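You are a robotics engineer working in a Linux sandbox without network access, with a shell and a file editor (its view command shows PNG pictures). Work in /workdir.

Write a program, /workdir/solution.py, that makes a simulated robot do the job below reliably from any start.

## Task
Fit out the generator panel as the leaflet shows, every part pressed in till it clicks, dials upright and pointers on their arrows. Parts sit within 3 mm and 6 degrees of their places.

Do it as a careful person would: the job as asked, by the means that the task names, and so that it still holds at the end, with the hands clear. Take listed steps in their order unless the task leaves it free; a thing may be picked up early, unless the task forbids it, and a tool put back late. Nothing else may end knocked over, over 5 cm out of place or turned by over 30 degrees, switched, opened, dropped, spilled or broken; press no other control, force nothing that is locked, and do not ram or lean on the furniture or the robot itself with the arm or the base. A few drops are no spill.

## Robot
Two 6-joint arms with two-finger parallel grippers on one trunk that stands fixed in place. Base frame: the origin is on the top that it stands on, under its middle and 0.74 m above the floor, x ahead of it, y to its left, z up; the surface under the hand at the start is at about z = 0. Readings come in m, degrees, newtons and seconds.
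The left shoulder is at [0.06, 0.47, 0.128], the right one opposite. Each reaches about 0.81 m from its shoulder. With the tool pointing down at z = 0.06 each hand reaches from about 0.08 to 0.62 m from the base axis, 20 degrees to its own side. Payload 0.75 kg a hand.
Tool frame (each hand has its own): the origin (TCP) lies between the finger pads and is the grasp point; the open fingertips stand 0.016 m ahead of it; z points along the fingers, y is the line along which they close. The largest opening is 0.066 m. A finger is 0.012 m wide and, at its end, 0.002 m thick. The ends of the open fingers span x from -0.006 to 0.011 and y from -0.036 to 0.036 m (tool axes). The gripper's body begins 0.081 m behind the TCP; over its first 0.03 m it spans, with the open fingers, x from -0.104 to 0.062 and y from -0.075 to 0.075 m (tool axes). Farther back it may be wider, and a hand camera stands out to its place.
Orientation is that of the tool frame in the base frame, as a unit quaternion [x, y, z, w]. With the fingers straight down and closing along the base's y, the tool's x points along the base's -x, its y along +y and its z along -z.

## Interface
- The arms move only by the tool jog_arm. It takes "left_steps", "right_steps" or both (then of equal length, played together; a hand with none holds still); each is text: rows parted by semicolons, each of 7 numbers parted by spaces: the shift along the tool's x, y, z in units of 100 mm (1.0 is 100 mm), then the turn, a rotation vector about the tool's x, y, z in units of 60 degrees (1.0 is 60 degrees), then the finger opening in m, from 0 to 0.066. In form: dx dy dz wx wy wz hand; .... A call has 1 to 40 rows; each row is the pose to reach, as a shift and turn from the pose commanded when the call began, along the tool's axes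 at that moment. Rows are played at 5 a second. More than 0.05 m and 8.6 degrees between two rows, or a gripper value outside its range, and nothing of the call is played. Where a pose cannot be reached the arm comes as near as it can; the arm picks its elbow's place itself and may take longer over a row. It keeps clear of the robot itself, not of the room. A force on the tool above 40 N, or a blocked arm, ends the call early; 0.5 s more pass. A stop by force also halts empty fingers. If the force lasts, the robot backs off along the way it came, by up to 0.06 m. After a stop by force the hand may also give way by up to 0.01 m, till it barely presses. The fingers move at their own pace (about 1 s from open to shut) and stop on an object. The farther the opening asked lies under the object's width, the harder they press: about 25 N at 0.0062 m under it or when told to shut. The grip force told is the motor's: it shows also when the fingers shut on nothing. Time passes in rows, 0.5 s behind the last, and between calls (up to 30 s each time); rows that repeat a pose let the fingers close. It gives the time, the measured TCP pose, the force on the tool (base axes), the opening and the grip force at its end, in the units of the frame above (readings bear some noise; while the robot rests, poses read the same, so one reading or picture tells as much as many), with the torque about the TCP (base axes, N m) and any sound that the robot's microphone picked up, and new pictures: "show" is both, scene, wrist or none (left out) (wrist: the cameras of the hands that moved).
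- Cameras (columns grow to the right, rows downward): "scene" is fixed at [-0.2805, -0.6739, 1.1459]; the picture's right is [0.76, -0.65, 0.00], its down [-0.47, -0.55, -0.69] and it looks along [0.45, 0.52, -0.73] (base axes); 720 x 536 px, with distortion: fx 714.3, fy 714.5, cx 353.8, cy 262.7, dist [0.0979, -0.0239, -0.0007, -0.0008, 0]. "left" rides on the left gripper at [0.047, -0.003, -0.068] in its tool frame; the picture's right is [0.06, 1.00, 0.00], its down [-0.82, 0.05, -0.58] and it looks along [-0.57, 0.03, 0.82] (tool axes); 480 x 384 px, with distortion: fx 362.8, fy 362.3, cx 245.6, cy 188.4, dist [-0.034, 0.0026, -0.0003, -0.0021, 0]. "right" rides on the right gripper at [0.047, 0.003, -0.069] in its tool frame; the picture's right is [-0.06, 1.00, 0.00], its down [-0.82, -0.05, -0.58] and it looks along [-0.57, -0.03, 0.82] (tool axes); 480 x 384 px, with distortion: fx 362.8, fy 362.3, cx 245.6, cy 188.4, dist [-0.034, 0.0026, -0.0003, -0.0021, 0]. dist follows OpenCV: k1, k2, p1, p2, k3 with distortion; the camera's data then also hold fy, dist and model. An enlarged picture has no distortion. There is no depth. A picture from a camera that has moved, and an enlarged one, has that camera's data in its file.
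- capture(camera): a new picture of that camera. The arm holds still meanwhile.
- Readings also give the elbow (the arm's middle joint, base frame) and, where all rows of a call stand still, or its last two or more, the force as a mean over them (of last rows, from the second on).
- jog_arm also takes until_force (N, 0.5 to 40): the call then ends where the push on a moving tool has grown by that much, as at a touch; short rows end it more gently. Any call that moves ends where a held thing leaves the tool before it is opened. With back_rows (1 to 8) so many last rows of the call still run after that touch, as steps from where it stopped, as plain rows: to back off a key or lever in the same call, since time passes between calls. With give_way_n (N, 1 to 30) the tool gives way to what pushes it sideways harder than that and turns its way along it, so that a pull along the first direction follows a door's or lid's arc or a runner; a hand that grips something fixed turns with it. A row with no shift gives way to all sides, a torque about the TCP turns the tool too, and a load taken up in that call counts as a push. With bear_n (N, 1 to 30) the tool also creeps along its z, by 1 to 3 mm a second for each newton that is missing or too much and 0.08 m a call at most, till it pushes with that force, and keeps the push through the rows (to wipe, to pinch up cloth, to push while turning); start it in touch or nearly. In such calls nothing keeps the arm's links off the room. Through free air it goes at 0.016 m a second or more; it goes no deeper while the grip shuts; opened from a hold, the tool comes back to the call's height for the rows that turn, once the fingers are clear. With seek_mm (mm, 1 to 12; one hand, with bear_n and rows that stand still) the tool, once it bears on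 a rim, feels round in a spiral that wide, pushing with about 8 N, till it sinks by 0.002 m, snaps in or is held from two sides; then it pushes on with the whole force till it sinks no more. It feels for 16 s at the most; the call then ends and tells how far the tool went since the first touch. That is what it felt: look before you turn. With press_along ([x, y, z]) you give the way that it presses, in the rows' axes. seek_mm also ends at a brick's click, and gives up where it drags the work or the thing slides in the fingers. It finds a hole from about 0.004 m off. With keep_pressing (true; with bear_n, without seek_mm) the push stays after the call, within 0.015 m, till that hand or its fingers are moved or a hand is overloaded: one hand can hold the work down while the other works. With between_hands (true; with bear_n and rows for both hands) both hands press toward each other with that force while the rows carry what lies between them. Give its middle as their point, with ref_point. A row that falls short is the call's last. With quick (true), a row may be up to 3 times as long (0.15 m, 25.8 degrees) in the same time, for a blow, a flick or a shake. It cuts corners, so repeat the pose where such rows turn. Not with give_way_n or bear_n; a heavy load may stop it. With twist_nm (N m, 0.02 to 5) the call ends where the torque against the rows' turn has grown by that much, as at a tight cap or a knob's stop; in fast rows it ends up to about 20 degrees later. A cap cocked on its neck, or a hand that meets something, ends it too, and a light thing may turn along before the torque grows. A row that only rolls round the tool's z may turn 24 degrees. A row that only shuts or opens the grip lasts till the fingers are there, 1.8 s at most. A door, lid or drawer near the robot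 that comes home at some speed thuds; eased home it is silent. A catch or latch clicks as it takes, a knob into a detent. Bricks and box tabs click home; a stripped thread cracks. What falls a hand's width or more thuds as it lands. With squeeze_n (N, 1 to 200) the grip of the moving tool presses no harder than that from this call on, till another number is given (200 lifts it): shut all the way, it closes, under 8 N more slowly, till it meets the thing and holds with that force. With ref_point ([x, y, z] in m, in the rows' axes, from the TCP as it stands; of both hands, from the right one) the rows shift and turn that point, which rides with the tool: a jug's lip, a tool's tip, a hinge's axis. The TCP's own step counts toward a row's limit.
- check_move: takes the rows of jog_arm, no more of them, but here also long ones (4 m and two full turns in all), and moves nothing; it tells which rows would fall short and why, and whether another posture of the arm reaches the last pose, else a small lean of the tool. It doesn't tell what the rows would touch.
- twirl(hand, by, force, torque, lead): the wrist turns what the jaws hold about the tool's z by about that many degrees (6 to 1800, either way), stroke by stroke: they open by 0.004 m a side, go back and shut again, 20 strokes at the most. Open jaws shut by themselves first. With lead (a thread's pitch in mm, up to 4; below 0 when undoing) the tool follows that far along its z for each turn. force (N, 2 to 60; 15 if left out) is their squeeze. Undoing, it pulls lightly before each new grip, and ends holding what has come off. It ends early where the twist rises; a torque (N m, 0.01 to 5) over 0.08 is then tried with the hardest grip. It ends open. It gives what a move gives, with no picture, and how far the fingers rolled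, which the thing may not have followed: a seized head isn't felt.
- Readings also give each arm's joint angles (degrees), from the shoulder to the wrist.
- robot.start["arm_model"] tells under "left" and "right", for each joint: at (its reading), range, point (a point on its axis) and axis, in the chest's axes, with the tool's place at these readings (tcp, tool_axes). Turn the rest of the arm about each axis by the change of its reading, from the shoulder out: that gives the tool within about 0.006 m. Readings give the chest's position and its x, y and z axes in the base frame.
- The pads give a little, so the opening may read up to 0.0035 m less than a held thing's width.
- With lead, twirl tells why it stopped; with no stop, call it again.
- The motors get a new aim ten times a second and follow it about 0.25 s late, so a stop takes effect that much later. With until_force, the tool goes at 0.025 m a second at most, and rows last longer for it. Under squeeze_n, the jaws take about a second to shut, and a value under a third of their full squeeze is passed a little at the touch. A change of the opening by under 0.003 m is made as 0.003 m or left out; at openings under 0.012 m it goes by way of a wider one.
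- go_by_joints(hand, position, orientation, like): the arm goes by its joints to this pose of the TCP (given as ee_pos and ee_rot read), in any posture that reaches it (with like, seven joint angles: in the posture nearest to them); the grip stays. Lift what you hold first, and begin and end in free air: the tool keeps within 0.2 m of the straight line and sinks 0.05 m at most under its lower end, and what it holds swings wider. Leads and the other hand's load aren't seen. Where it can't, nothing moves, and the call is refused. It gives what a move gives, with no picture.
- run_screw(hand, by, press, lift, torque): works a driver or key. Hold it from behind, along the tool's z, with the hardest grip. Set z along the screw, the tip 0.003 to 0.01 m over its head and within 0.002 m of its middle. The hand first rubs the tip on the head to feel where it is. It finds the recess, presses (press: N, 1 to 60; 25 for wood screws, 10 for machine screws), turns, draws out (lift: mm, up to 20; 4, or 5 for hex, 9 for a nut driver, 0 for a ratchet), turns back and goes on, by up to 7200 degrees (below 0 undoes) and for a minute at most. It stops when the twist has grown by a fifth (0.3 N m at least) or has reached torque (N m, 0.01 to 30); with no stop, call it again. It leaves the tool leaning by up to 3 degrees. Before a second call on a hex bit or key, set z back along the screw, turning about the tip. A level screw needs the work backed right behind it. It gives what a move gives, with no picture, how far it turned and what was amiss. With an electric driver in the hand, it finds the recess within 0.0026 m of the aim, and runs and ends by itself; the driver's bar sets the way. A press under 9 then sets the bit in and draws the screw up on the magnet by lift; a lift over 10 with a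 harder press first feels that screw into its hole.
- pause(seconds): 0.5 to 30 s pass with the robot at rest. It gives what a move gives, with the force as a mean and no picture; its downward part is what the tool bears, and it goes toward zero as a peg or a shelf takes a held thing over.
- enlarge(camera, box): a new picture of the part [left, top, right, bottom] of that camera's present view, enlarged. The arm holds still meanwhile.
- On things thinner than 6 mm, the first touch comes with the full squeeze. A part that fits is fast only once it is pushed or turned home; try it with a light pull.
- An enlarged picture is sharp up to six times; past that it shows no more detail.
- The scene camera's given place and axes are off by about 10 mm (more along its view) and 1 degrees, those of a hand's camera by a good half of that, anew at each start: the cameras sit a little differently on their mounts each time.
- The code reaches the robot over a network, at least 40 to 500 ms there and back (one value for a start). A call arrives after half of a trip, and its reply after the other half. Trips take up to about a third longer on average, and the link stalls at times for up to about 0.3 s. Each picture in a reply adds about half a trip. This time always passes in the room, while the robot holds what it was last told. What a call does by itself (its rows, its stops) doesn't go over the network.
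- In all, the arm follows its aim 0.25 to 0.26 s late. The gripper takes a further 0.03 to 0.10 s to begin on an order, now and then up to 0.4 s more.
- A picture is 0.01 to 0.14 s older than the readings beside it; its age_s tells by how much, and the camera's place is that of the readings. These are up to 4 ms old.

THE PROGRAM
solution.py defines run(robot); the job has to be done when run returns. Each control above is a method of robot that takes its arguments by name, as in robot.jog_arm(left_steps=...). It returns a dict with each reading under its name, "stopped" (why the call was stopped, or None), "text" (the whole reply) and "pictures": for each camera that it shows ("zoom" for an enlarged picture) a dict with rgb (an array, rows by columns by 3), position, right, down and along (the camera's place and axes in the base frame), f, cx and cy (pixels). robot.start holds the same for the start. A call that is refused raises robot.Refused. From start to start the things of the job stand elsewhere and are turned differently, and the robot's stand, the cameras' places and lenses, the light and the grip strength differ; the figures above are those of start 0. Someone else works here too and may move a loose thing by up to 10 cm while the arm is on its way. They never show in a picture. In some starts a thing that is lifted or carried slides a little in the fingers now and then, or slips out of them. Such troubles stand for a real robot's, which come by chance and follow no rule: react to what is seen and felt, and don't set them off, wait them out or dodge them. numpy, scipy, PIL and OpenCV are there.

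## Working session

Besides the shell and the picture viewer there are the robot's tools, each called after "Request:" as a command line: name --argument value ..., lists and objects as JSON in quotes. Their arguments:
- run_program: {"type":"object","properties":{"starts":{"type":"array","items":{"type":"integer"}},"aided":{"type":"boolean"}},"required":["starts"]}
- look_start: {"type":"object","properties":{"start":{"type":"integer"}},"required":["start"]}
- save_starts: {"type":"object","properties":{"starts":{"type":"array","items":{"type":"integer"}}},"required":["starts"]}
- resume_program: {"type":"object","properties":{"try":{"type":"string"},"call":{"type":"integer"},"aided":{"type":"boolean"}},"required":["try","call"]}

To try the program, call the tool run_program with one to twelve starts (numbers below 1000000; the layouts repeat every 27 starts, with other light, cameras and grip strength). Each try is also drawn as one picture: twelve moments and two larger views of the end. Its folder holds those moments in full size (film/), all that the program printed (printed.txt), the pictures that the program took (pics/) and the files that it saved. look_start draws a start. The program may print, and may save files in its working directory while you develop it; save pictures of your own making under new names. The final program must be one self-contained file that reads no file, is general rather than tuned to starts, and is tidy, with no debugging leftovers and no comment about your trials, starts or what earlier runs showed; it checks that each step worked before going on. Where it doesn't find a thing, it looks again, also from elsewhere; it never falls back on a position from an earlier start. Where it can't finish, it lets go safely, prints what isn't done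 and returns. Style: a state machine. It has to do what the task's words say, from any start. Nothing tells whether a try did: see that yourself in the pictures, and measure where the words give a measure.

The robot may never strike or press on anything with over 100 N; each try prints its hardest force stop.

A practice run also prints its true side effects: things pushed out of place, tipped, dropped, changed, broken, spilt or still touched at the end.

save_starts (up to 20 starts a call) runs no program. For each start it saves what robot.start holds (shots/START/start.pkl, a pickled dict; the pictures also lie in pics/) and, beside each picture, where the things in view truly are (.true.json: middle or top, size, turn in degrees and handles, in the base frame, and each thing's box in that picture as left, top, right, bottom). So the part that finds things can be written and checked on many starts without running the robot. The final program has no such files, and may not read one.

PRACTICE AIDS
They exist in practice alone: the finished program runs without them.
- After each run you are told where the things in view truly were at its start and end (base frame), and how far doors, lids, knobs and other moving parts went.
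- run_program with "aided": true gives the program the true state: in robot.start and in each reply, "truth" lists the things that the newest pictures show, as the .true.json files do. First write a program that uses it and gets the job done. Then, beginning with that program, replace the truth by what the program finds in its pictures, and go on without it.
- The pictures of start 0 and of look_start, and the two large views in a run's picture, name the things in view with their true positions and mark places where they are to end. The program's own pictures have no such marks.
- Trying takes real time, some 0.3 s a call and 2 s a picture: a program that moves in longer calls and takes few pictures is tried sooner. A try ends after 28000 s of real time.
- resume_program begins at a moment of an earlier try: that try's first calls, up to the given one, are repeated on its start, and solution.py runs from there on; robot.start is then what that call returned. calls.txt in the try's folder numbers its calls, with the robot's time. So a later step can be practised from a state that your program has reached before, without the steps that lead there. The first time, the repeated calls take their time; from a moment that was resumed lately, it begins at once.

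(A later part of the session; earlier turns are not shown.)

```bash
cd /workdir; cat src/g_plan.py src/h_scene.py
```

```text
from f_arm import *  # build: drop


# ------------------------------------------------------------------ planning

PINCH = np.array([3.7, 0, 11]) * MM
FINGER_ROOM, TIGHT_ROOM = 16 * MM, 9 * MM
HEADINGS = np.arange(24) * 15 * DEG
LEAST_LEAN, MOST_LEAN = -52, 45
# The degrees by which a held part's axis may lie off the fingers' own.
HOLD_ANGLES = (*range(-165, 181, 15), 35, 40, -50, 130, -140)
UPRIGHT, LYING, INVERTED = range(3)
LEG_COST = 8

# One way to hold a part at rest: the hand's heading from the part's (an index to HEADINGS),
# its lean in degrees, and a key that is the same wherever the part sits so in the fingers.
Stance = collections.namedtuple('Stance', 'rest offset lean hold')
# Where a held part goes, with the hand's axes there: a spot on the table, or None for its socket.
Landing = collections.namedtuple('Landing', 'spot axis axes')
Leg = collections.namedtuple('Leg', 'side grasp width room landing')


def rest_of(pose):
    return UPRIGHT if pose[2, 2] > .8 else INVERTED if pose[2, 2] < -.8 else LYING


def stances(kind):
    for angle in HOLD_ANGLES:
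        ways = [(LYING, 0, angle + min(kind.lying, 90), 0), (LYING, 12, angle - min(kind.lying, 90), 0)]
        for offset in range(0, 24, 6 if kind.solid.square else 1):
            ways += [(UPRIGHT, offset, angle, offset if kind.face else 0),
                     (INVERTED, offset, angle % 360 - 180, 0)]
        yield from (Stance(rest, offset, lean, (angle, roll)) for rest, offset, lean, roll in ways
                    if LEAST_LEAN <= lean <= MOST_LEAN)
    yield from (Stance(LYING, offset, lean, 'ends') for offset in (6, 18) for lean in range(-30, 31, 15))


def width_of(kind, stance):
    return kind.solid.height if stance.hold == 'ends' else kind.width


def grasps(kind, stance, poses, headings):
    """Tool poses that pinch the part, with the fingertips clear of what it rests on."""
    lean = stance.lean * DEG
    tips = 5 * MM * (np.cos(lean) + abs(np.sin(lean))) + 2 * MM
    pinch = kind.middle if stance.hold == 'ends' else kind.pinch
    if stance.rest == UPRIGHT and abs(stance.lean) <= 30:
        pinch = np.maximum(pinch, (tips + MM - kind.seat) * UP)
    places = carry(poses, pinch)[..., 0, :]
    places[..., 2] = np.maximum(places[..., 2], carry(poses, kind.solid.rims[0])[..., 2].min(-1) + tips)
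    axes = tool_axes(headings, lean)
    return frame(places - axes @ PINCH, axes)


def awkwardness(room, side, tools, opening):
    """The cost of working at these tool poses; infinite where the arm cannot."""
    joints, margins = joints_for(side, tools)
    costs, able = np.full(margins.shape, np.inf), margins > 2 * DEG
    gaps = room.clearance(side, joints[able], min(opening, WIDE_OPEN))
    bend = joints_for(side, raised(tools[able], 40 * MM))[0][:, 2]
    costs[able] = np.where(gaps > 1.5 * MM, 10 * np.exp(-gaps / (4 * MM)), np.inf) + (
        3 * np.exp(-margins[able] / (4 * DEG)) + 8 * np.exp((11 * DEG - bend) / (14 * DEG))
        + (1 + tools[able][:, 2, 2]) * 3)
    return costs


class Planner:
    """Finds the cheapest chain of picking up and setting down that ends with the part in its socket."""

    def __init__(self, room, kind, seat, spots, whim):
        self.room, self.kind, self.spots, self.whim = room, kind, spots, whim
        self.stances, self.tables = list(stances(kind)), {}
        self.onward = collections.defaultdict(lambda: (np.inf, None))
        for side, stance in itertools.product(SHOULDER, self.stances):
            if stance.rest == UPRIGHT and abs(stance.lean) <= 30:
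                tool = grasps(kind, stance, seat, bearing(seat[:3, 0]) + HEADINGS[stance.offset])
                cost = awkwardness(room, side, raised(tool, 6 * MM)[None], kind.width + TIGHT_ROOM)[0]
                self.offer(side, stance, cost + (stance.lean / 12) ** 2, Landing(None, UP, tool[:3, :3]))

    def offer(self, side, stance, cost, landing):
        if cost < self.onward[side, stance.hold][0]:
            self.onward[side, stance.hold] = cost, landing

    def table(self, side, stance):
        """The costs of the stance at every spot, for every heading of the part."""
        key = side, stance.rest, stance.lean, stance.hold == 'ends'
        if key not in self.tables:
            pose = self.kind.resting(np.zeros(3), turn(1, (stance.rest == LYING) * self.kind.lying * DEG))
            tools = grasps(self.kind, stance, pose, HEADINGS)
            tools[:, :2, 3] = -(tools[:, :3, :3] @ PINCH)[:, :2]
            self.tables[key] = self.whim(len(self.spots))[:, None] + awkwardness(
                self.room, side, frame(self.spots)[:, None] @ tools,
                width_of(self.kind, stance) + FINGER_ROOM)
        return np.roll(self.tables[key], -stance.offset, 1)

    def add_a_stop(self):
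        """Allow one more setting down on the way to the socket."""
        ways = [(side, stance) for side in SHOULDER for stance in self.stances if stance.rest != INVERTED]
        resting = np.full((2, len(self.spots), len(HEADINGS)), np.inf)
        for side, stance in ways:
            onward = self.onward[side, stance.hold][0] + LEG_COST + 3 * (stance.hold == 'ends')
            if onward < np.inf:
                resting[stance.rest] = np.minimum(resting[stance.rest], self.table(side, stance) + onward)
        for side, stance in ways:
            if resting[stance.rest].min() < self.onward[side, stance.hold][0]:
                costs = self.table(side, stance) + resting[stance.rest]
                self.offer(side, stance, costs.min(), self.landing(stance, costs))

    def landing(self, stance, costs):
        spot, heading = np.unravel_index(costs.argmin(), costs.shape)
        attitude = turn(2, HEADINGS[heading]) @ turn(1, (stance.rest == LYING) * self.kind.lying * DEG)
        return Landing(self.spots[spot], attitude[:, 2],
                       tool_axes(HEADINGS[heading] + HEADINGS[stance.offset], stance.lean * DEG))

    def first_leg(self, pose):
        """The grasp for the part at this pose, and where to take it."""
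        rest, starts = rest_of(pose), []
        heading = bearing(pose[:3, 2] if rest == LYING else pose[:3, 0])
        usable = [stance for stance in self.stances if stance.rest == rest]
        tools = np.array([grasps(self.kind, stance, pose, heading + HEADINGS[stance.offset]) for stance in usable])
        widths = np.array([width_of(self.kind, stance) for stance in usable])
        tested = raised(tools, 6 * MM) if carry(pose, self.kind.pinch)[0, 2] > PANEL_TOP else tools
        for side, width, spare in itertools.product(SHOULDER, set(widths), (FINGER_ROOM, TIGHT_ROOM)):
            costs = (awkwardness(self.room, side, tested, width + spare) + self.whim(len(tools))
                     + 2 * (spare == TIGHT_ROOM) + 3 * (width != self.kind.width))
            starts += [(costs[k], (side, usable[k].hold), tools[k], width, spare)
                       for k in np.flatnonzero((widths == width) & (costs < np.inf))]
        if not starts:
            raise Trouble(f'the fingers cannot get at the {self.kind.name}')
        for stops in range(5):
            cost, key, *grasp = min(starts, key=lambda start: start[0] + self.onward[start[1]][0])
            onward, landing = self.onward[key]
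            if cost + onward < (stops + 1) * (LEG_COST + 2) or not len(self.spots):
                break
            self.add_a_stop()
        if landing is None:
            raise Trouble(f'no way to bring the {self.kind.name} to its place')
        return Leg(key[0], *grasp, landing)

    def refuge(self, side, tool, hold):
        """The nearest landing on the table for a part that is held in whatever way."""
        angle, options = np.arctan2(hold[0, 2], -hold[2, 2]) / DEG, []
        for stance in self.stances:
            if stance.rest != INVERTED and (stance.hold == 'ends') == (abs(hold[1, 2]) > .7):
                askew = 0 if stance.hold == 'ends' else abs(wrapped((stance.hold[0] - angle) * DEG)) / DEG
                costs = self.table(side, stance) + 20 * length(self.spots - tool[:3, 3])[:, None]
                options.append((costs.min(initial=np.inf) + askew, stance, costs))
        cost, stance, costs = min(options, key=lambda option: option[0])
        if cost == np.inf:
            raise Trouble(f'no free spot for the {self.kind.name}')
        return self.landing(stance, costs)
from g_plan import *  # build: drop


# ------------------------------------------------------- knowing the work top

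PANEL_AREA = np.array([.3, .14, PANEL_TOP])
NO_LOAD = np.zeros((0, 4))


class Bench:
    """The two arms and all that their cameras have found. One arm is out, the other parked."""

    def __init__(self, robot):
        self.arms = {side: Arm(robot, side) for side in SHOULDER}
        self.arm, self.dice = self.arms['right'], np.random.default_rng(0)
        self.panel, self.clutter = Panel(), Clutter()
        self.loose, self.sightings, self.on_table = [kind for kind, _ in KIT], [], []

    def parts(self):
        """Where the loose parts most likely are."""
        return share_out(self.sightings, self.loose)

    def forget(self, part):
        self.sightings = [other for other in self.sightings if not other.overlaps(part)]

    def room(self, without=None):
        heights = self.clutter.heights()
        if self.panel.pose is not None:
            for points in [carry(self.panel.pose, self.panel.corners)] + self.panel.bodies():
                stamp(heights, points)
        parts = self.parts()
        strays = [stray for stray in self.sightings if not any(stray.overlaps(part, 15 * MM) for part in parts)]
        for part in parts + strays:
            if not (without and part.overlaps(without)):
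                stamp(heights, part.outline)
        return Room(heights)

    def free_spots(self, room, kind):
        """Places with room for the part, between things that are known to stand on the table."""
        known = [shoulder[:2] for shoulder in SHOULDER.values()] + self.on_table
        hull = cv2.convexHull(np.float32(known))
        spots = PLACES[::12, ::12].reshape(-1, 3).astype(float)
        spots = spots[room.gap(spots) > kind.solid.radius + 22 * MM]
        return spots[[cv2.pointPolygonTest(hull, spot[:2].tolist(), True) > .02 for spot in spots]]

    def go(self, room, joints, load=NO_LOAD):
        arm = self.arm
        arm.follow(route(room, arm.side, arm.joints, joints, max(arm.grip, arm.opening), load)[1:])

    def park(self, room):
        home = frame(SHOULDER[self.arm.side] + (.2, 0, .11), tool_axes(0.))
        self.go(room, joints_for(self.arm.side, home)[0])

    def use(self, room, side):
        if side != self.arm.side:
            self.park(room)
            self.arm = self.arms[side]

    def views(self, room, targets, distances, leans, sides=SHOULDER):
        """Pictures of the targets, each from another direction than those before."""
        options = [(side, joints, camera) for side in sides for distance in distances
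                   for joints, camera in zip(*self.arms[side].viewpoints(
                       room, targets, distance, leans, self.dice.random()))]
        if not options:
            return
        sides, joints, cameras = map(np.array, zip(*options))
        toward = unit(cameras[:, :3, 3] - np.mean(targets, 0))
        sight = room.gap(np.mean(targets, 0) + np.c_[[.035, .05, .07, .1]] * toward[:, None]).min(1)
        costs = np.abs(np.arccos(toward[:, 2]) / DEG - 20) / 6 + 8 * np.exp(-sight / (12 * MM))
        while True:
            efforts = np.where(sides == self.arm.side, self.arm.effort(joints), 8)
            best = np.argmin(costs + efforts)
            self.use(room, str(sides[best]))
            self.arm.grip = WIDE_OPEN if not self.arm.holds else self.arm.grip
            self.go(room, joints[best])
            costs = costs + 20 * np.exp(-length(toward - toward[best]) / .3)
            yield self.arm.look()

    def find_panel(self):
        """Look over the middle of the table till the panel is found."""
        room, targets = self.room(), PANEL_AREA + lattice(np.full(2, .05), .05).reshape(-1, 3)
        for view in itertools.islice(self.views(room, targets, (.4,), (15, 25, 35), ['left']), 5):
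            pose = match_panel(view, self.panel, frame(PANEL_AREA), .22, np.arange(0, 360, 5) * DEG)
            pose, _, share = view.fit(self.panel, pose, doubt((20, 20, 15), (3, 3, 5)), (10, 7, 5, 4, 3, 2, 2))
            log('overview', share, pose[:3, 3] / MM)  # dev
            if share > .6:
                self.panel.pose = frame(view.meet(view.project(pose[:3, 3]), PANEL_TOP),
                                        turn(2, bearing(pose[:3, 0])))
                return
        raise Trouble('the panel was not found')

    def calibrate(self, side, records):
        """Learn the arm's errors, and the table's colour, from views of the panel."""
        room, arm, used, colours = self.room(), self.arms[side], [], []
        self.use(room, side)
        targets = carry(self.panel.pose, lattice(np.array([.07, .03]), .035).reshape(-1, 3)[::2])
        around = PLACES[::4, ::4].reshape(-1, 3)
        around = around[self.panel.covers(around, .09) & ~self.panel.covers(around, .04)]
        for _ in range(10):
            joints, cameras = map(np.concatenate, zip(*(
                arm.viewpoints(room, targets, distance, (-15, 0, 15, 30))
                for distance in ((.2, .24, .29) if used else (.27, .32)))))
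            novelty = np.min([length((joints - other) * (2, 1.5, 1, 1.5, 1, .5)) for other in used] or [0], 0)
            used.append(joints[np.argmax(3 * novelty - (3 if used else 15) * cameras[:, 2, 2] - arm.effort(joints) / 2)])
            self.go(room, used[-1])
            view = arm.look()
            pose = match_panel(view, self.panel, self.panel.pose, .07, np.arange(-6, 7, 2) * DEG)
            pose, information, share = view.fit(self.panel, pose, doubt(15, 3), (14, 10, 7, 5, 4, 3, 2, 2))
            log('calibrate', side, 'share %.2f' % share, change_to(pose, self.panel.pose) / doubt(1, 1))  # dev
            if share > .6:
                spread = inverse(information) + np.diag(doubt(.3, .15) ** 2)
                records.append((side, arm.read, inverse(view.pose) @ pose, np.linalg.cholesky(inverse(spread)).T))
                self.panel.pose = calibrate(self.arms, records, self.panel.pose)
                pixels = view.project(around)
                colours.append(sample(view.rgb, pixels[view.sees(pixels)]))
            if len(colours) == 6:
                arm.table = np.median(np.vstack(colours), 0)
                return
        raise Trouble(f'the {side} hand did not get enough clear views of the panel')

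    def study(self, view):
        """Take in the parts and the bare table that the view shows."""
        finder = Finder(view, self.arm.table, self.panel)
        fitted = [carry(self.panel.pose, pose[:3, 3])[0] for _, pose in self.panel.fitted]
        found = [part for part in finder.find(dict.fromkeys(self.loose))
                 if all(length((part.middle - place)[:2]) > 10 * MM for place in fitted)
                 and (part.score > SURE or part.middle[2] < PANEL_TOP)]
        for old in self.sightings:
            again = max((new.score for new in found if new.kind is old.kind and new.overlaps(old)), default=0)
            old.score *= 0 if again > .75 * old.score else 1 if again else finder.doubt_of(old)
        self.sightings = best_of(found + [old for old in self.sightings if old.score > LIKELY])
        bare = finder.bare * (1 - view.hull(self.panel.box()))
        margin = disc(2 * int(9 * MM * view.focal / view.eye[2]) + 1)
        for part in set(found) & set(self.parts()):
            bare |= cv2.dilate(view.hull(part.outline), margin)
        self.clutter.carve(view, bare, finder.likeness[..., PAINT_NUMBER['white']] > 100)
        self.clutter.upper_bound[self.panel.covers(PLACES, 22 * MM)] = 0
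        log('study', self.arm.side, [(p.kind.name, round(float(p.score), 2), round(float(p.pose[2, 2]), 1)) for p in found if p in self.parts()])  # dev
        return found, bare

    def sweep(self, spots, least):
        """Study view after view till fewer than `least` of the spots remain to be had in one.

        A spot is done once it has shown as bare, or has been in view from two directions.
        """
        room, options, spots = self.room(), [], spots.astype(np.float32)
        targets = PLACES[70:340:28, 170:540:28].reshape(-1, 3) + (*self.dice.uniform(-.03, .03, 2), 0)
        targets = targets[length(targets[:, None] - spots).min(1) < .1]
        for side, arm in self.arms.items():
            joints, cameras = arm.viewpoints(room, targets, .3, (-15, 0, 18, 35), self.dice.random())
            options += [(side, *option, arm.would_see(option[1], spots)) for option in zip(joints, cameras)]
        sides, joints, cameras, covered = map(np.array, zip(*options))
        needs = np.ones(len(spots))
        while True:
            gains = covered @ needs
            efforts = np.where(sides == self.arm.side, self.arm.effort(joints), 10)
            best = np.argmax(gains * (gains >= least) / (efforts + 4))
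            if gains[best] < least:
                return
            self.use(room, str(sides[best]))
            self.arm.grip = WIDE_OPEN
            self.go(room, joints[best])
            view = self.arm.look()
            bare = self.study(view)[1]
            done = covered[best].copy()
            needs[done] = np.maximum(needs[done] - .5, 0) * (sample(bare, view.project(spots[done])) == 0)
            covered[np.ix_(length(cameras[:, :3, 3] - view.eye) < .12, done)] = False
            covered[best] = False
            yield
```

```bash
cd /workdir; cat src/i_job.py
```

```text
from h_scene import *  # build: drop


# ------------------------------------------------------------------- the job

MOST_TROUBLES, MOST_LOOKS = 8, 40
HOVER = 36 * MM


class Step:
    """One part to fit, and what has been tried for it."""

    def __init__(self, kind, place):
        self.kind, self.seat = kind, frame((*np.multiply(place, MM), kind.seat))
        self.troubles, self.looks, self.pushes, self.clicked = 0, 0, 0, False
        self.last_place, self.search = None, None

    def __str__(self):
        return f'{self.kind.name} at {(self.seat[:2, 3] / MM).tolist()} mm on the panel'


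class Job:
    """The state machine. Each state is a method that returns the next state, or None at the end."""

    def __init__(self, robot):
        self.bench, self.refusal = Bench(robot), robot.Refused
        self.steps, self.undone = [Step(*entry) for entry in KIT], []
        self.prepared = False
        self.part = None  # the sighting of the part in work
        self.leg = None  # how it is grasped and where it goes
        self.hold = None  # its pose in the tool frame, while it is held

    @property
    def step(self):
        return self.steps[0]

    @property
    def arm(self):
        return self.bench.arm

    def run(self, state):
        while state:
            checkpoint(self, state)  # dev
            try:
                state = state()
            except (Trouble, self.refusal) as trouble:
                print(f'Trouble: {trouble}')
                if not self.steps:
                    break
                self.step.troubles += 1
                state = self.recover if self.step.troubles <= MOST_TROUBLES else self.give_up
        for step in self.undone + self.steps:
            print(f'Not done: {step}')

    # States

    def prepare(self):
        """Find the panel, learn the arms' errors on it, and survey the table."""
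        bench, records = self.bench, []
        bench.find_panel()
        for side in SHOULDER:
            bench.calibrate(side, records)
        for _ in bench.sweep(self.table_spots(), 2.5):
            pass
        bench.on_table = [part.middle[:2] for part in bench.parts() if part.score > SURE]
        self.prepared = True
        return self.choose

    def choose(self):
        """Settle on the part for the leaflet's next step."""
        if not self.steps:
            return self.finish
        step = self.step
        step.looks += 1
        if step.looks > MOST_LOOKS:
            return self.give_up
        self.part = self.candidate()
        return self.examine if self.part else self.search

    def search(self):
        """Look for the part, first where it was last and then farther off."""
        step = self.step
        if step.search is None:
            step.search = self.sweeps(step.last_place)
        for _ in step.search:
            if self.candidate():
                return self.choose
        step.search = None
        step.troubles += 2
        raise Trouble(f'the {step.kind.name} was not found')

    def examine(self):
        """Make sure from close by that it is the right part, and see just how it lies."""
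        bench, expected = self.bench, self.part
        views = bench.views(bench.room(), [expected.middle], (.16, .2), (-5, 10, 25, 40))
        for view in itertools.islice(views, 3):
            bench.forget(expected)
            found = bench.study(view)[0]
            part = self.candidate(expected.middle)
            if part in found and part.score > SURE and length(part.middle - expected.middle) < 30 * MM:
                self.part, self.step.last_place, self.step.search = part, part.middle, None
                return self.pick
            if part and part.score > SURE and not part.overlaps(expected) and part in found:
                break
        bench.forget(expected)
        if expected.score > SURE:
            self.step.last_place = expected.middle
        return self.choose

    def pick(self):
        bench, part, kind = self.bench, self.part, self.step.kind
        room, whole = bench.room(without=part), bench.room()
        leg = self.leg = self.planner(room).first_leg(part.pose)
        log('leg', kind.name, (part.middle / MM).round(), round(part.pose[2, 2], 2), leg.side, 'lean %.0f' % (np.arctan2(-leg.grasp[2, 0], -leg.grasp[2, 2]) / DEG), leg.width, leg.room, 'gap %.1f' % (room.clearance(leg.side, joints_for(leg.side, leg.grasp)[0], min(.066, leg.width + leg.room)) / MM), leg.landing.spot, leg.landing.axis)  # dev
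        bench.use(whole, leg.side)
        arm = self.arm
        arm.grip = min(leg.width + leg.room, WIDE_OPEN)
        camera_is_low = leg.grasp[2, 0] > 0
        bench.go(whole, self.above(room, frame(HOVER * (-leg.grasp[:3, 2] if camera_is_low else UP)) @ leg.grasp))
        pose = self.confirm(arm.look(), part)
        grasp = pose @ inverse(part.pose) @ leg.grasp
        arm.home_in(grasp, UP, (24, 13, 5, 0))
        log('at grasp', change_to(grasp, arm.tool) / doubt(1, 1))  # dev
        arm.set_grip(leg.width - 8 * MM)
        if not -5 * MM < arm.opening - leg.width < 6 * MM:
            raise Trouble(f'the fingers shut to {arm.opening / MM:.0f} mm on the {kind.name}')
        arm.holds, self.hold = True, inverse(frame(arm.tool[:3, 3], grasp[:3, :3])) @ pose
        self.hold[1, 3] -= carry(self.hold, kind.middle)[0, 1]
        bench.forget(part)
        self.lift(HOVER + 10 * MM)
        self.check_hold(arm.look())
        return self.insert if leg.landing.spot is None else self.set_down

    def set_down(self):
        """Put the held part on the table, to be taken again in a better way."""
        bench, arm, kind = self.bench, self.arm, self.step.kind
        room = bench.room()
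        bench.go(room, self.above(room, raised(self.landing_pose(room), HOVER), self.load()), self.load())
        self.check_hold(arm.look())
        goal = self.landing_pose(room)
        arm.home_in(goal, UP, (14, 5, -1))
        log('at landing', change_to(goal, arm.tool) / doubt(1, 1), 'tilt %.1f' % (np.arccos((arm.tool @ self.hold)[2, 2]) / DEG))  # dev
        part = Sighting(kind, arm.tool @ self.hold, SURE + .1)
        bench.sightings.append(part)
        self.step.last_place = part.middle
        self.let_go(FINGER_ROOM)
        return self.choose

    def insert(self):
        """Line the held part up with its socket by sight, and press it in."""
        bench, arm, step, kind = self.bench, self.arm, self.step, self.step.kind
        room, seen = bench.room(), bench.panel.pose
        bench.go(room, self.above(room, self.socket_pose(seen, kind.mouth + HOVER), self.load()), self.load())
        seen = self.align(seen, first=True)
        arm.home_in(self.socket_pose(seen, kind.mouth), UP, (24, 16))
        for attempt in range(4):
            seen = self.align(seen)
            joints, margin = joints_for(arm.side, raised(self.socket_pose(seen, kind.seat), 6 * MM))
            if margin < 0 or room.clearance(arm.side, joints, arm.opening) < -MM:
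                raise Trouble(f'the {kind.name} sits too far askew in the fingers')
            for gap in (9, 4, 1.5):
                arm.glide(self.socket_pose(seen, kind.mouth + gap * MM), correction=.8)
            miss = change_to(self.socket_pose(seen, kind.mouth + 1.5 * MM), arm.tool)
            log('at mouth', miss / doubt(1, 1))  # dev
            if length(miss[:2]) > 3 * MM:
                self.lift(16 * MM)
                continue
            clicks = arm.clicks
            for force in (20, 30):
                arm.press(force, 18 if force == 20 else 10, **({'seek_mm': 4} if attempt % 2 and force == 20 else {}))
                step.clicked = arm.clicks > clicks
                short = carry(inverse(seen), (arm.tool @ self.hold)[:3, 3])[0, 2] - kind.seat
                log('pressed', force, step.clicked, 'short %.1f' % (short / MM), change_to(self.socket_pose(seen, kind.seat), arm.tool) / doubt(1, 1))  # dev
                entered = short < .6 * (kind.mouth - kind.seat)
                if step.clicked or not entered or short < -MM:
                    break
            if step.clicked or entered:
                step.last_place = carry(seen @ step.seat, kind.middle)[0]
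                self.let_go(TIGHT_ROOM + MM)
                return self.verify
            self.lift(16 * MM)
        raise Trouble(f'the {kind.name} did not enter its socket')

    def verify(self):
        """See that the part stands in its socket, and go on only if it has clicked."""
        bench, step, kind = self.bench, self.step, self.step.kind
        view = self.arm.look()
        offset, share = self.measure_seat(view, step)
        log('verify', step.clicked, 'share %.2f' % share, offset / doubt(1, 1))  # dev
        if step.clicked:
            bench.panel.fit(kind.solid, step.seat)
            bench.loose.remove(kind)
            self.steps.pop(0)
            return self.choose
        if share > .4 and step.pushes < 3:
            return self.push
        raise Trouble(f'the {kind.name} did not click in')

    def push(self):
        """Press the part home with the shut fingers."""
        bench, arm, step = self.bench, self.arm, self.step
        step.pushes += 1
        room, top = bench.room(), carry(bench.panel.pose @ step.seat, 2 * step.kind.middle)[0]
        axes = tool_axes(HEADINGS[:, None], np.arange(-30, 31, 15) * DEG).reshape(-1, 3, 3)
        tools = frame(top - axes @ (PINCH + 5 * MM * UP), axes)
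        costs = awkwardness(room, arm.side, raised(tools, 8 * MM), 0) + 30 * (1 + axes[:, 2, 2])
        goal = tools[np.argmin(costs + arm.effort(joints_for(arm.side, tools)[0]) / 3)]
        arm.set_grip(0)
        bench.go(room, self.above(room, raised(goal, HOVER)))
        arm.home_in(goal, UP, (22, 15, 10))
        clicks = arm.clicks
        arm.press(30, 18)
        step.clicked = arm.clicks > clicks
        log('pushed', step.clicked, change_to(goal, arm.tool) / doubt(1, 1))  # dev
        self.lift(HOVER)
        arm.set_grip(WIDE_OPEN)
        return self.verify

    def recover(self):
        """Get the hand empty and clear, so that the step can begin again."""
        bench, arm, kind = self.bench, self.arm, self.step.kind
        if not self.prepared:
            return self.prepare
        if arm.holds and arm.opening > arm.grip + 2.5 * MM:
            self.lift(20 * MM)
            self.leg = self.leg._replace(landing=self.planner(bench.room()).refuge(arm.side, arm.tool, self.hold))
            return self.set_down
        if arm.holds:
            arm.holds, self.hold, self.step.search = False, None, None
            self.step.last_place = arm.tool[:3, 3] * (1, 1, 0)
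        else:
            arm.set_grip(max(arm.grip, arm.opening + 6 * MM))
        self.lift(max(0, min(HOVER, .14 - arm.tool[2, 3])))
        return self.choose

    def give_up(self):
        """Leave this step, and any that would cover it, undone."""
        failed = self.steps.pop(0)
        covering = [step for step in self.steps if length(step.seat[:2, 3] - failed.seat[:2, 3]) < MM]
        self.undone += [failed] + covering
        self.steps = [step for step in self.steps if step not in covering]
        if not self.prepared:
            return None
        if self.arm.holds:
            self.arm.press(3, 25)
            self.let_go(TIGHT_ROOM)
        return self.choose

    def finish(self):
        self.arm.grip = WIDE_OPEN
        self.bench.park(self.bench.room())
        if not self.undone:
            print('All parts have clicked in.')

    # Helpers

    def table_spots(self):
        spots = PLACES[56:330:12, 160:540:12].reshape(-1, 3).astype(float)
        near = np.min([length((spots - shoulder)[:, :2]) for shoulder in SHOULDER.values()], 0) < .67
        return spots[near & (mounts()[cells(spots)] == 0) & ~self.bench.panel.covers(spots, 10 * MM)]

    def sweeps(self, centre):
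        """Searches of ever wider circles round the place, on the table and on the panel."""
        top = carry(self.bench.panel.pose, lattice(PANEL_HALF - 15 * MM, .03).reshape(-1, 3))
        spots = np.vstack([self.table_spots(), top])
        away = np.zeros(len(spots)) if centre is None else length((spots - centre)[:, :2])
        for inner, outer in ((0, .13), (.13, .28), (.28, np.inf)):
            ring = spots[(away >= inner) & (away < outer)]
            if len(ring):
                yield from self.bench.sweep(ring, 1)

    def candidate(self, near=None):
        """The most likely part of the kind in work; of several good ones, the nearest."""
        near = self.step.last_place if near is None else near
        parts = [part for part in self.bench.parts() if part.kind is self.step.kind]
        return max(parts, default=None, key=lambda part: part.score + (
            0 if near is None else np.exp(-length((part.middle - near)[:2]) / .06)))

    def planner(self, room):
        bench, step = self.bench, self.step
        return Planner(room, step.kind, bench.panel.pose @ step.seat, bench.free_spots(room, step.kind),
                       lambda count: bench.dice.random(count) * (.1 + step.troubles))

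    def above(self, room, tool, load=NO_LOAD):
        """The joint angles for the pose, or for the nearest free one over it."""
        arm = self.arm
        joints, margins = joints_for(arm.side, np.array([raised(tool, rise * MM) for rise in (0, 10, 20, 35, -10)]))
        good = (margins > -DEG) & (room.clearance(arm.side, joints, arm.grip, load) > 3 * MM)
        return joints[good.argmax()]

    def load(self):
        kind = self.step.kind
        return np.c_[carry(self.hold, kind.middle), np.hypot(kind.solid.radius, kind.middle[2])]

    def lift(self, height):
        """Go straight up."""
        start = links(self.arm.side, self.arm.true(self.arm.wanted))[0]
        self.arm.glide(raised(start, min(height, 12 * MM)))
        if height > 12 * MM:
            self.arm.glide(raised(start, height), 2 * SLOW)

    def let_go(self, spare):
        arm = self.arm
        arm.set_grip(self.leg.width + spare)
        arm.holds, self.hold = False, None
        self.lift(HOVER + 10 * MM)

    def confirm(self, view, part):
        """The part's pose as seen from just over it."""
        solid = part.kind.solid
        shift = view.best_shift(solid, part.pose[None], 11)[2]
        aside = view.pose[:3, :2] @ shift * length(part.middle - view.eye) / view.focal
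        turns = solid.square or rest_of(part.pose) == LYING
        pose, _, share = view.fit(solid, frame(aside) @ part.pose, doubt((2, 2, 1), (.1, .1, 3 if turns else .1)),
                                  (5, 3, 2, 2), prior=part.pose)
        paint = Finder(view, self.arm.table, self.bench.panel).paint_score(part.kind, pose)
        log('confirm', 'share %.2f paint %.2f' % (share, paint), change_to(pose, part.pose) / doubt(1, 1))  # dev
        keep('confirm', view, part.kind, pose)  # dev
        if share < .35 or paint < .2:
            raise Trouble(f'the {part.kind.name} does not show where it was')
        return pose

    def check_hold(self, view):
        """Measure how the part sits in the fingers now."""
        arm, kind = self.arm, self.step.kind
        if arm.opening < arm.grip + 2.5 * MM:
            raise Trouble(f'the {kind.name} is no longer in the fingers')
        tool, fits = arm.tool, []
        slides = [(0, 0, 0)] + list(itertools.product((-7, 0, 7), (-7, 0, 7), (-18, 0, 18)))
        for x, z, angle in slides:
            start = tool @ frame(PINCH + (x * MM, 0, z * MM), turn(1, angle * DEG)) @ frame(-PINCH) @ self.hold
            fits.append(view.fit(kind.solid, start, doubt((3, 1, 3), (1, 4, 1)), (10, 7, 5, 4, 3, 2, 2), tool[:3, :3]))
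            if fits[0][2] > .6:
                break
        pose, _, share = max(fits, key=lambda fit: fit[2] + .08 * (fit is fits[0]))
        log('hold', len(fits), 'share %.2f' % share, change_to(inverse(tool) @ pose, self.hold) / doubt(1, 1), 'opening %.1f' % (arm.opening / MM))  # dev
        keep('hold', view, kind, pose)  # dev
        if share > .3:
            self.hold = inverse(tool) @ pose
        return share

    def landing_pose(self, room):
        """The tool's pose that rests the held part on its spot, as squarely as there is room for."""
        arm, landing, kind = self.arm, self.leg.landing, self.step.kind
        askew = swing(landing.axes @ self.hold[:3, 2], landing.axis)
        for share in (1, .8, .6, .3, 0):
            axes = Rotation.from_rotvec(share * askew).as_matrix() @ landing.axes
            tool = frame(landing.spot - axes @ PINCH, axes)
            tips = carry(tool, FINGER_BALLS[:5, :3])[:, 2].min() - 2 * MM
            tool = raised(tool, -min(carry(tool @ self.hold, kind.solid.rims[0])[:, 2].min(), tips))
            joints, margin = joints_for(arm.side, tool)
            if margin > 0 and room.clearance(arm.side, joints, self.leg.width + FINGER_ROOM) > 0:
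                break
        return tool

    def socket_pose(self, panel_pose, height):
        """The tool's pose that has the held part's foot so high over its place on the panel."""
        axes = self.leg.landing.axes
        axes = Rotation.from_rotvec(swing(axes @ self.hold[:3, 2], panel_pose[:3, 2])).as_matrix() @ axes
        heading = bearing(axes @ self.hold[:3, 0] @ panel_pose[:3, :3])
        place = np.r_[self.step.seat[:2, 3], height]
        return panel_pose @ frame(place, turn(2, 0 if self.step.kind.face else heading)) @ inverse(self.hold)

    def align(self, expected, first=False):
        """Measure the held part and the panel in one picture. Gives the panel's pose."""
        arm, kind, panel = self.arm, self.step.kind, self.bench.panel
        view = arm.look()
        if self.check_hold(view) < .3:
            raise Trouble(f'the {kind.name} does not show as it should in the fingers')
        if kind.face:
            pose, likeness = kind.oriented(view, arm.tool @ self.hold, ((180, 6), (4, .5)) if first else ((5, .5),))
            log('face %.2f' % likeness, 'turned %.1f' % (bearing(pose[:3, 0] @ (arm.tool @ self.hold)[:3, :3]) / DEG))  # dev
            if likeness > .4:
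                self.hold = inverse(arm.tool) @ pose
        view.cover(carry(arm.tool @ self.hold, kind.solid.rims[0]), 3)
        pose, _, share = view.fit(panel, expected, doubt(2, .5), (12, 9, 7, 5, 4, 3, 2, 2))
        log('panel', 'share %.2f' % share, change_to(pose, expected) / doubt(1, 1))  # dev
        keep('panel', view, panel, pose)  # dev
        if share < .45:
            raise Trouble('the panel does not show where it was')
        return pose

    def measure_seat(self, view, step):
        """How far the part stands from its place, and the share of its edges that were found."""
        panel, kind = self.bench.panel, step.kind
        seat = panel.pose @ step.seat
        pose, _, share = view.fit(kind.solid, seat, doubt((2, 2, 4), 1), (10, 7, 5, 3, 2, 2))
        if kind.face:
            pose = kind.oriented(view, pose, ((180, 6), (4, .5)))[0]
        keep('seat', view, kind, pose)  # dev
        view.cover(carry(pose, kind.solid.rims[0]))
        seen = view.fit(panel, panel.pose, doubt(2, .5), (10, 7, 5, 3, 2, 2))[0]
        return change_to(inverse(seen) @ pose, step.seat), share


def run(robot):
    job = Job(robot)
    job.run(job.prepare)
```

```bash
cd /workdir; cat dev/harness.py dev/build.py dev/sub.py; ls dev; ls runs | tail -20
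```

```text
# ---- development harness (never part of the final file)
import pickle as _pk, time as _tm, traceback as _tb, builtins as _bi, io as _io, zlib as _zl, os as _os, resource as _rs
_T0 = _tm.time(); _LOG = None; _REC = None; _OPT = {}
cv2.setNumThreads(1)
def log(*a):
    if _LOG: _bi.print('[%d %.0fs]' % (_REC.n, _REC.t), *a, file=_LOG, flush=True)
def print(*a):
    log('PRINT', *a)
    if not _LOG or not str(a[0]).startswith('Trouble'): _bi.print(*a)
_SHARED = {('k', k.name): k for k, _ in KIT}; _SHARED.update({('s', k.name): k.solid for k, _ in KIT}); _SHARED.update({'holder': HOLDER, 'shaft': SHAFT})
def _dump(obj):
    ids = {id(v): k for k, v in _SHARED.items()}
    class P(_pk.Pickler):
        def persistent_id(s, o):
            if id(o) in ids: return ids[id(o)]
            if o is _REC: return 'robot'
            if _REC and o is _REC.Refused: return 'refused'
            n = type(o).__name__
            if n in ('generator', 'chain'): return 'none'
            if n == 'View': return ('view', o.pose, o.focal, o.centre, np.packbits(o.clear > .5))
            if n in ('Leg', 'Landing'): return ('tuple', n, tuple(o))
            if n in ('Job', 'Bench', 'Arm', 'Panel', 'Clutter', 'Step', 'Sighting', 'type') and isinstance(o, type) and o.__name__ in globals() and o.__module__ == Job.__module__: return ('class', o.__name__)
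    f = _io.BytesIO(); P(f, 4).dump(obj); return _zl.compress(f.getvalue(), 3)
def _load(data):
    class U(_pk.Unpickler):
        def persistent_load(s, k):
            if k == 'robot': return _REC
            if k == 'refused': return _REC.Refused if _REC else Trouble
            if k == 'none': return None
            if k[0] == 'view':
                v = View(dict(rgb=np.zeros((384, 480, 3), 'u1'), f=k[2], cx=k[3][0], cy=k[3][1]), k[1]); v.clear = np.unpackbits(k[4]).reshape(384, 480).astype('f4'); return v
            if k[0] == 'tuple': return globals()[k[1]](*k[2])
            if k[0] == 'class': return globals()[k[1]]
            return _SHARED[k]
    return U(_io.BytesIO(_zl.decompress(data))).load()
class _Stop(BaseException): pass
def checkpoint(job, state):
    log('== ' + state.__name__, job.steps[0].kind.name if job.steps else '', 'cpu %.0f' % _tm.process_time())
    with open('states.pkl', 'ab') as f: _pk.dump((_REC.n, state.__name__, _dump(job)), f)
    if _OPT.get('hook'): exec(_OPT['hook'], globals(), dict(job=job, state=state))
    if job.prepared and len(job.steps) <= 18 - _OPT.get('steps', 99) or _REC.t > _OPT.get('until', 1e9): raise _Stop()
def keep(tag, view, body, pose):
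    with open('keep.pkl', 'ab') as f: _pk.dump((_REC.n, tag, getattr(body, 'name', 'panel'), pose), f)
_look = Arm.look
def _looked(arm):
    v = _look(arm)
    with open('keep.pkl', 'ab') as f: _pk.dump((_REC.n, 'view', arm.side, (v.pose, arm.tool, arm.opening, arm.table)), f)
    return v
Arm.look = _looked
class _Recorder:
    def __init__(s, robot):
        s.robot, s.start, s.Refused, s.n, s.t = robot, robot.start, robot.Refused, 0, 0
        s.f = open('rec.pkl', 'wb'); _pk.dump(robot.start, s.f)
    def __getattr__(s, name):
        def call(**k):
            r = getattr(s.robot, name)(**k); s.n += 1; s.t = r.get('time_s', s.t)
            lean = {a: b for a, b in r.items() if a != 'pictures'}
            lean['pictures'] = {c: {a: b for a, b in p.items() if a != 'rgb'} for c, p in r.get('pictures', {}).items()}
            _pk.dump((name, k, lean), s.f); s.f.flush()
            odd = [l for l in r['text'].split('\n') if l and not l.startswith(('time_s', 'left_', 'right_', 'chest', 'left joints', 'right joints', 'stops so far'))]
            if name != 'enlarge' and (odd or r.get('stopped')): log('   <', name, ' | '.join(odd)[:330])
            return r
        return call
def _states(run):
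    f = open(run + '/states.pkl', 'rb')
    try:
        while 1: yield _pk.load(f)
    except EOFError: pass
def run(robot):
    global _LOG, _REC
    np.set_printoptions(suppress=True, precision=2, linewidth=200)
    _LOG = open('log.txt', 'w'); _REC = _Recorder(robot)
    try:
        if _OPT.get('resume'):
            n, name, data = [e for e in _states('/workdir/' + _OPT['resume'][0]) if e[0] == _OPT['resume'][1]][0]
            _REC.n = n; job = _load(data); exec(_OPT.get('setup', ''), globals(), dict(job=job)); job.run(getattr(job, _OPT.get('state', name)))
        else:
            job = Job(_REC); job.run(job.prepare)
    except _Stop: pass
    except Exception as e:
        log(_tb.format_exc()); _bi.print('CRASH', repr(e)[:200])
    log('real %.0f s, cpu %.0f s, %d MB' % (_tm.time() - _T0, _tm.process_time(), _rs.getrusage(0).ru_maxrss / 1e3))
# build.py -> final file; build.py "dict(steps=3,resume=('runs/..',n))" -> with harness
import sys,glob
dev=len(sys.argv)>1
s=''.join(''.join(l for l in open(f) if '# build: drop' not in l and (dev or not l.rstrip().endswith('# dev'))) for f in sorted(glob.glob('/workdir/src/*.py')))
if dev:
    s+=open('/workdir/dev/harness.py').read(); open('/workdir/dev/sol.py','w').write(s); s+='_OPT.update(%r)\n'%eval(sys.argv[1])
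open('/workdir/solution.py','w').write(s); compile(s,'solution.py','exec'); print(len(s.splitlines()),'lines')
def sub(f,a,b,n=1):
    s=open('/workdir/src/'+f).read(); assert s.count(a)>=1,(f,a); open('/workdir/src/'+f,'w').write(s.replace(a,b,n))
ba.py
ba2.pkl
ba2.py
bound.pkl
build.py
calls.py
crop.py
draw.py
fing.pkl
fing0.py
fing1.py
fingfit.pkl
fr.py
harness.py
ins.py
io_.py
kept.py
kfit.py
kfit2.py
kfit3.py
kin.py
kk.py
leaf0.py
lib0.py
mont.py
ortho.py
pnp.pkl
probe.py
probe2.py
ptrack.py
rect.py
sfit.py
sfit2.py
sheet.py
show.py
sol.py
stat.py
sub.py
sur.py
t1.py
t_a.py
t_b.py
t_cal.py
t_crop.py
t_det.py
t_edge.py
t_hold.py
t_k.py
t_kin.py
t_map.py
t_plan.py
t_room.py
t_sur.py
t_view.py
x_collect.py
x_fr.py
x_ins.py
x_lib.py
x_probe.py
x_side.py
x_sur.py
016_start0
017_start0
018_start0
019_start0
020_start0
021_start0
022_start10
022_start15
022_start22
022_start24
022_start3
023_start0
024_start0
025_start0
026_start0
027_start0
027_start10
027_start14
027_start22
027_start3
```

```bash
cd /workdir; cat dev/t_hold.py; cat dev/kept.py; cat dev/kk.py; cat dev/ins.py; cat dev/t_plan.py; cat dev/sur.py
```

```text
from kept import *; import re,time
for run in sys.argv[1:]:
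    R=Run(run); prev=''; row=''; pressed=False
    for l in open(run+'/log.txt'):
        m=re.match(r'\[(\d+) \d+s\] (hold|at grasp|pressed|at mouth)(.*)',l)
        if not m: continue
        n,tag,t=int(m[1]),m[2],m[3]; first=prev=='at grasp'; prev=tag
        if tag in('pressed','at mouth'): pressed=True
        if tag!='hold': continue
        ch=np.array(re.search(r'\[(.*)\]',t)[1].split(),float)*doubt(1,1); e=[e for e in R.K if e[0]==n and e[1]==tag][0]; v=R.view(n); tool=v.tool; k=KINDS[e[2]]
        if first:
            if row and odd: print(row)
            h0=nudged(inverse(tool)@e[3],-ch); P=tool@h0; sh=v.best_shift(k.solid,P[None],(4,10))[2]
            pose,_,s=v.fit(k.solid,v.shifted(P,carry(tool,PINCH)[0],sh),doubt((1.5,1,1),(.5,.5,1)),(3,3,2,2),tool[:3,:3],prior=P); im=Imprint(v,k.solid,pose); hold=inverse(tool)@pose
            c=change_to(hold,h0)/doubt(1,1); row='%s %d %s n%d s%.2f(%.1f,%.1f,%.0f):'%(run[-7:],n,k.name,len(im.marks[0]),s,c[0],c[2],c[4]); odd=s<.55 or abs(c[[0,2]]).max()>2; pressed=False; N=globals().get('N',0)+1
        else:
            h,s=im.follow(v,tool,hold,PINCH); c=change_to(h,hold)/doubt(1,1); hold=h
            row+=' %s%d:%.2f(%.1f,%.1f,%.0f)'%('P'*pressed,n,s,c[0],c[2],c[4]); odd|=not pressed and (s<.7 or abs(c[[0,2]]).max()>.7)
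print(N,'grasps')
# kept.py run n1 n2 ... -> v/m.jpg : views with the fitted models
import sys; sys.path[:0]=['/workdir/dev']
from sol import *; from sol import _states,_load; from io_ import *; from draw import *; from mont import mont
from builtins import print
np.set_printoptions(suppress=True,precision=2,linewidth=200)
KINDS={k.name:k for k,_ in KIT}
def kept(run):
    f=open(run+'/keep.pkl','rb'); L=[]
    try:
        while 1: L.append(pickle.load(f))
    except EOFError: pass
    return L
class Run:
    def __init__(s,run):
        s.run=run; s.K=kept(run); V=[e for e in s.K if e[1]=='view']; P=sorted(glob.glob(run+'/pics/*_zoom.png'),key=lambda p:int(p.split('/')[-1].split('_')[0]))[-len(V):]
        s.V={e[0]:(p,e[2],*e[3]) for e,p in zip(V,P)}; s.S=list(_states(run))
    def view(s,n):
        p,side,pose,tool,opening,table=s.V[n]; v=View(pic(p),pose)
        for h in Fingers(opening).hulls: v.cover(carry(tool,h),3)
        v.table,v.tool,v.side=table,tool,side; return v
    def job(s,n): return _load([e for e in s.S if e[0]<=n][-1][2])
    def draw(s,n,k=1.5,marks=True):
        v=s.view(n); im=img(v,k)
        for e in s.K:
            if e[0]==n and e[1]!='view' and marks: dots(im,v,s.job(n).bench.panel if e[2]=='panel' else KINDS[e[2]].solid,e[3],k,(0,255,255) if e[2]=='panel' else (0,0,255))
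        return im
if __name__=='__main__':
    R=Run(sys.argv[1]); ns=list(map(int,sys.argv[2:])); c=2 if len(ns)<5 else 3; w=720 if c==2 else 480
    cv2.imwrite('/workdir/v/m.jpg',mont([R.draw(n,w/480) for n in ns],c,w,int(w*.8),ns),[cv2.IMWRITE_JPEG_QUALITY,90])
# kk.py run:n,n,.. run:n.. -> zoomed crops round the fingertips (prefix f for the full view)
from kept import *
ims=[];lab=[]; full=sys.argv[1]=='f'; args=sys.argv[1+full:]
for a in args:
    r,ns=a.split(':'); R=Run(glob.glob('/workdir/runs/%s_start%s'%tuple(r.split('_')))[0])
    for n in map(int,ns.split(',')):
        n=min(R.V,key=lambda k:abs(k-n)); im=R.draw(n,1 if full else 2); ims.append(im if full else im[150:510,320:680]); lab.append('%s:%d'%(r,n))
cv2.imwrite('/workdir/v/m.jpg',mont(ims,3 if full else 4,480 if full else 360,384 if full else 360,lab),[cv2.IMWRITE_JPEG_QUALITY,88])
# one line per insertion attempt
import sys,re
pat=sys.argv[1]
for run in sys.argv[2:]:
    on=False; row=''; lean=''
    for l in open(run+'/log.txt'):
        m=re.match(r'\[(\d+) \d+s\] (.*)',l)
        if not m: continue
        n,t=m.groups(); t=re.sub(r'\[ +','[',re.sub(' +',' ',t)); t=re.sub(r'(\.\d)\d+',r'\1',t) if not t.startswith(('hold','panel','verify')) else t
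        v=re.search(r'\[(.*?)\]',t); v=[float(x) for x in v.group(1).split()] if v and not t.startswith(('study','leg','PRINT',' <')) else None
        if t.startswith('leg'): lean=re.search(r'(left|right) lean \S+',t).group(0).replace(' lean','')
        if t.startswith('== insert') and re.search(pat,t): on=True; row='%s %s %s %s:'%(run[-7:],n,' '.join(t.split()[2:-2]),lean)
        elif on and t.startswith(('== choose','== set_down')): on=False; print(row)
        elif on:
            if t.startswith('hold'): row+=' h%s(%.1f,%.1f,%.0f)'%(t.split()[3][1:],v[0],v[2],v[4])
            if t.startswith('panel'): row+=' p%s(%.1f,%.1f)'%(t.split()[2][1:],v[0],v[1])
            if t.startswith('at mouth'): row+=' M(%.1f,%.1f,%.1f)'%tuple(v[:3])
            if t.startswith('pressed'): row+=' P%s%s:%s'%(t.split()[1],'!' if 'True' in t else '',t.split()[4])
            if t.startswith('pushed'): row+=' PUSH%s'%('!' if 'True' in t else '')
            if t.startswith('verify'): row+=' v%s(%.1f,%.1f,%.1f)'%(t.split()[3][1:],*v[:3])
            if t.startswith('face'): row+=' f%s/%s'%(t.split()[1],t.split()[3])
            if 'passed its limit' in t: row+=' STOP'
            if t.startswith('PRINT'): row+=' <<'+t[15:50]+'>>'
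from sur import *
import time,collections
cnt=collections.Counter(); t0=time.time(); n=0
for st in [int(a) for a in sys.argv[1:]] or range(27):
    p=json.load(open(f'shots/{st}/pics/000_scene.true.json'))['things'][0]; P=Panel(); P.pose=frame((*p['centre'][:2],PANEL_TOP),turn(2,p['yaw']*DEG))
    far=carry(P.pose,P.corners)[:,0].max(); foot=max(.49,far+.045); x,y=PLACES[...,0],PLACES[...,1]
    base=np.maximum(mounts(),np.clip((x-foot)*1.95,0,.275)*((abs(y-p['centre'][1]-.02)<.215)|(y<-.34))); base[(abs(y+.27)<.02)&(x>.2)&(x<.52)]=.075; stamp(base,carry(P.pose,P.corners))
    rng=np.random.default_rng(st); L=[Sighting(k,k.resting(c*(1,1,0),turn(2,yaw+(np.pi if k is not BULB else 0)*(tilt>0))@turn(1,tilt)),1) for k,c,yaw,tilt in truth(st)]
    hull=cv2.convexHull(np.float32([s.middle[:2] for s in L]+[s[:2] for s in SHOULDER.values()])); out=[]
    for k,xy in KIT:
        seat=P.pose@frame((*np.array(xy)*MM,k.seat)); c=[s for s in L if s.kind.name==k.name]
        if not c:
            if k.face: 
                h=base.copy(); [stamp(h,b) for b in P.bodies()]; pl=Planner(Room(h),k,seat,np.zeros((0,3)),lambda n:np.zeros(n)); out.append('%s:%d holds'%(k.name[:7],sum(v[0]<9 for v in pl.onward.values())))
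            P.standing.append((k.solid,inverse(P.pose)@seat)); continue
        s=c[0]; L.remove(s); h=base.copy()
        for b in P.bodies()+[o.outline for o in L]: stamp(h,b)
        room=Room(h); spots=PLACES[::12,::12].reshape(-1,3).astype(float); spots=spots[room.gap(spots)>k.solid.radius+.022]; spots=spots[[cv2.pointPolygonTest(hull,q[:2].tolist(),True)>0 for q in spots]]
        pose=s.pose; txt=''
        try:
            for leg in range(6):
                g=Planner(room,k,seat,spots,lambda n:np.zeros(n)).first_leg(pose); n+=1; ln=np.arctan2(-g.grasp[2,0],-g.grasp[2,2])/DEG
                gap=room.clearance(g.side,joints_for(g.side,g.grasp)[0],min(.066,g.width+g.room)); txt+=' %s%+.0f%s%s'%(g.side[0],ln,'E' if g.width!=k.width else '','(%.0f)'%(gap/MM) if gap<.005 else '')
                if g.landing.spot is None: break
                A=g.landing.axes@g.grasp[:3,:3].T@pose[:3,:3]; A=Rotation.align_vectors([g.landing.axis],[A[:,2]])[0].as_matrix()@A; pose=k.resting(g.landing.spot,A)
            cnt[leg+1]+=1
            if leg>(k.tilts[0]>0)+1 or '(' in txt or 'E' in txt or abs(ln)>20: out.append(k.name[:7]+':'+txt)
        except Trouble as e: out.append('!!'+str(e)+txt+str((s.middle/MM).astype(int))); cnt['fail']+=1
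        P.standing.append((k.solid,inverse(P.pose)@seat))
    print(st,len(spots),' | '.join(out),flush=True)
print(cnt,(time.time()-t0)/n)
import sys; sys.path[:0]=['src','dev']
from g_plan import *
from io_ import *; from mont import mont; from draw import *
np.set_printoptions(suppress=True,precision=2,linewidth=170)
RUNS={0:'runs/014_start0',3:'runs/022_start3',10:'runs/022_start10',22:'runs/022_start22',24:'runs/022_start24'}
def load(st):
    D=pickle.load(open(RUNS[st]+'/data.pkl','rb')); V=[]; dz=.002 if st==0 else 0
    for side,tool,z in D['sur']:
        tool=raised(tool,dz); v=View(z,tool@D['mount'][side])
        for h in Fingers(.066).hulls: v.cover(carry(tool,h),3)
        V.append(v)
    P=Panel(); P.pose=raised(D['panel'],dz); return P,V
KINDS={k.name:k for k,_ in KIT}
def kind_of(name):
    w=name.split(); return KINDS[{'meter':'speed meter','gauge':'oil gauge','buzzer':'buzzer','bulb':'bulb'}.get(w[-1]) or ('mushroom button' if 'mush' in name else w[0]+' '+w[-1])]
def truth(st):
    out=[]
    for t in json.load(open(f'shots/{st%27}/pics/000_scene.true.json'))['things'][1:]:
        k=kind_of(t['name']); out.append((k,np.array(t['centre']),t['yaw']*DEG,t['tilt']*DEG))
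    return out
def tables(st,P,V):
    D=pickle.load(open(RUNS[st]+'/data.pkl','rb')); S=[e[0] for e in D['sur']]; out={}
    for side in ('left','right'):
        c=[]
        for s,v in zip(S,V):
            if s!=side: continue
            pts=PLACES[::4,::4].reshape(-1,3); pts=pts[P.covers(pts,.09)&~P.covers(pts,.04)]; px=v.project(pts); c.append(sample(v.rgb,px[v.sees(px)]))
        out[side]=np.median(np.vstack(c),0)
    return [out[s] for s in S]
```

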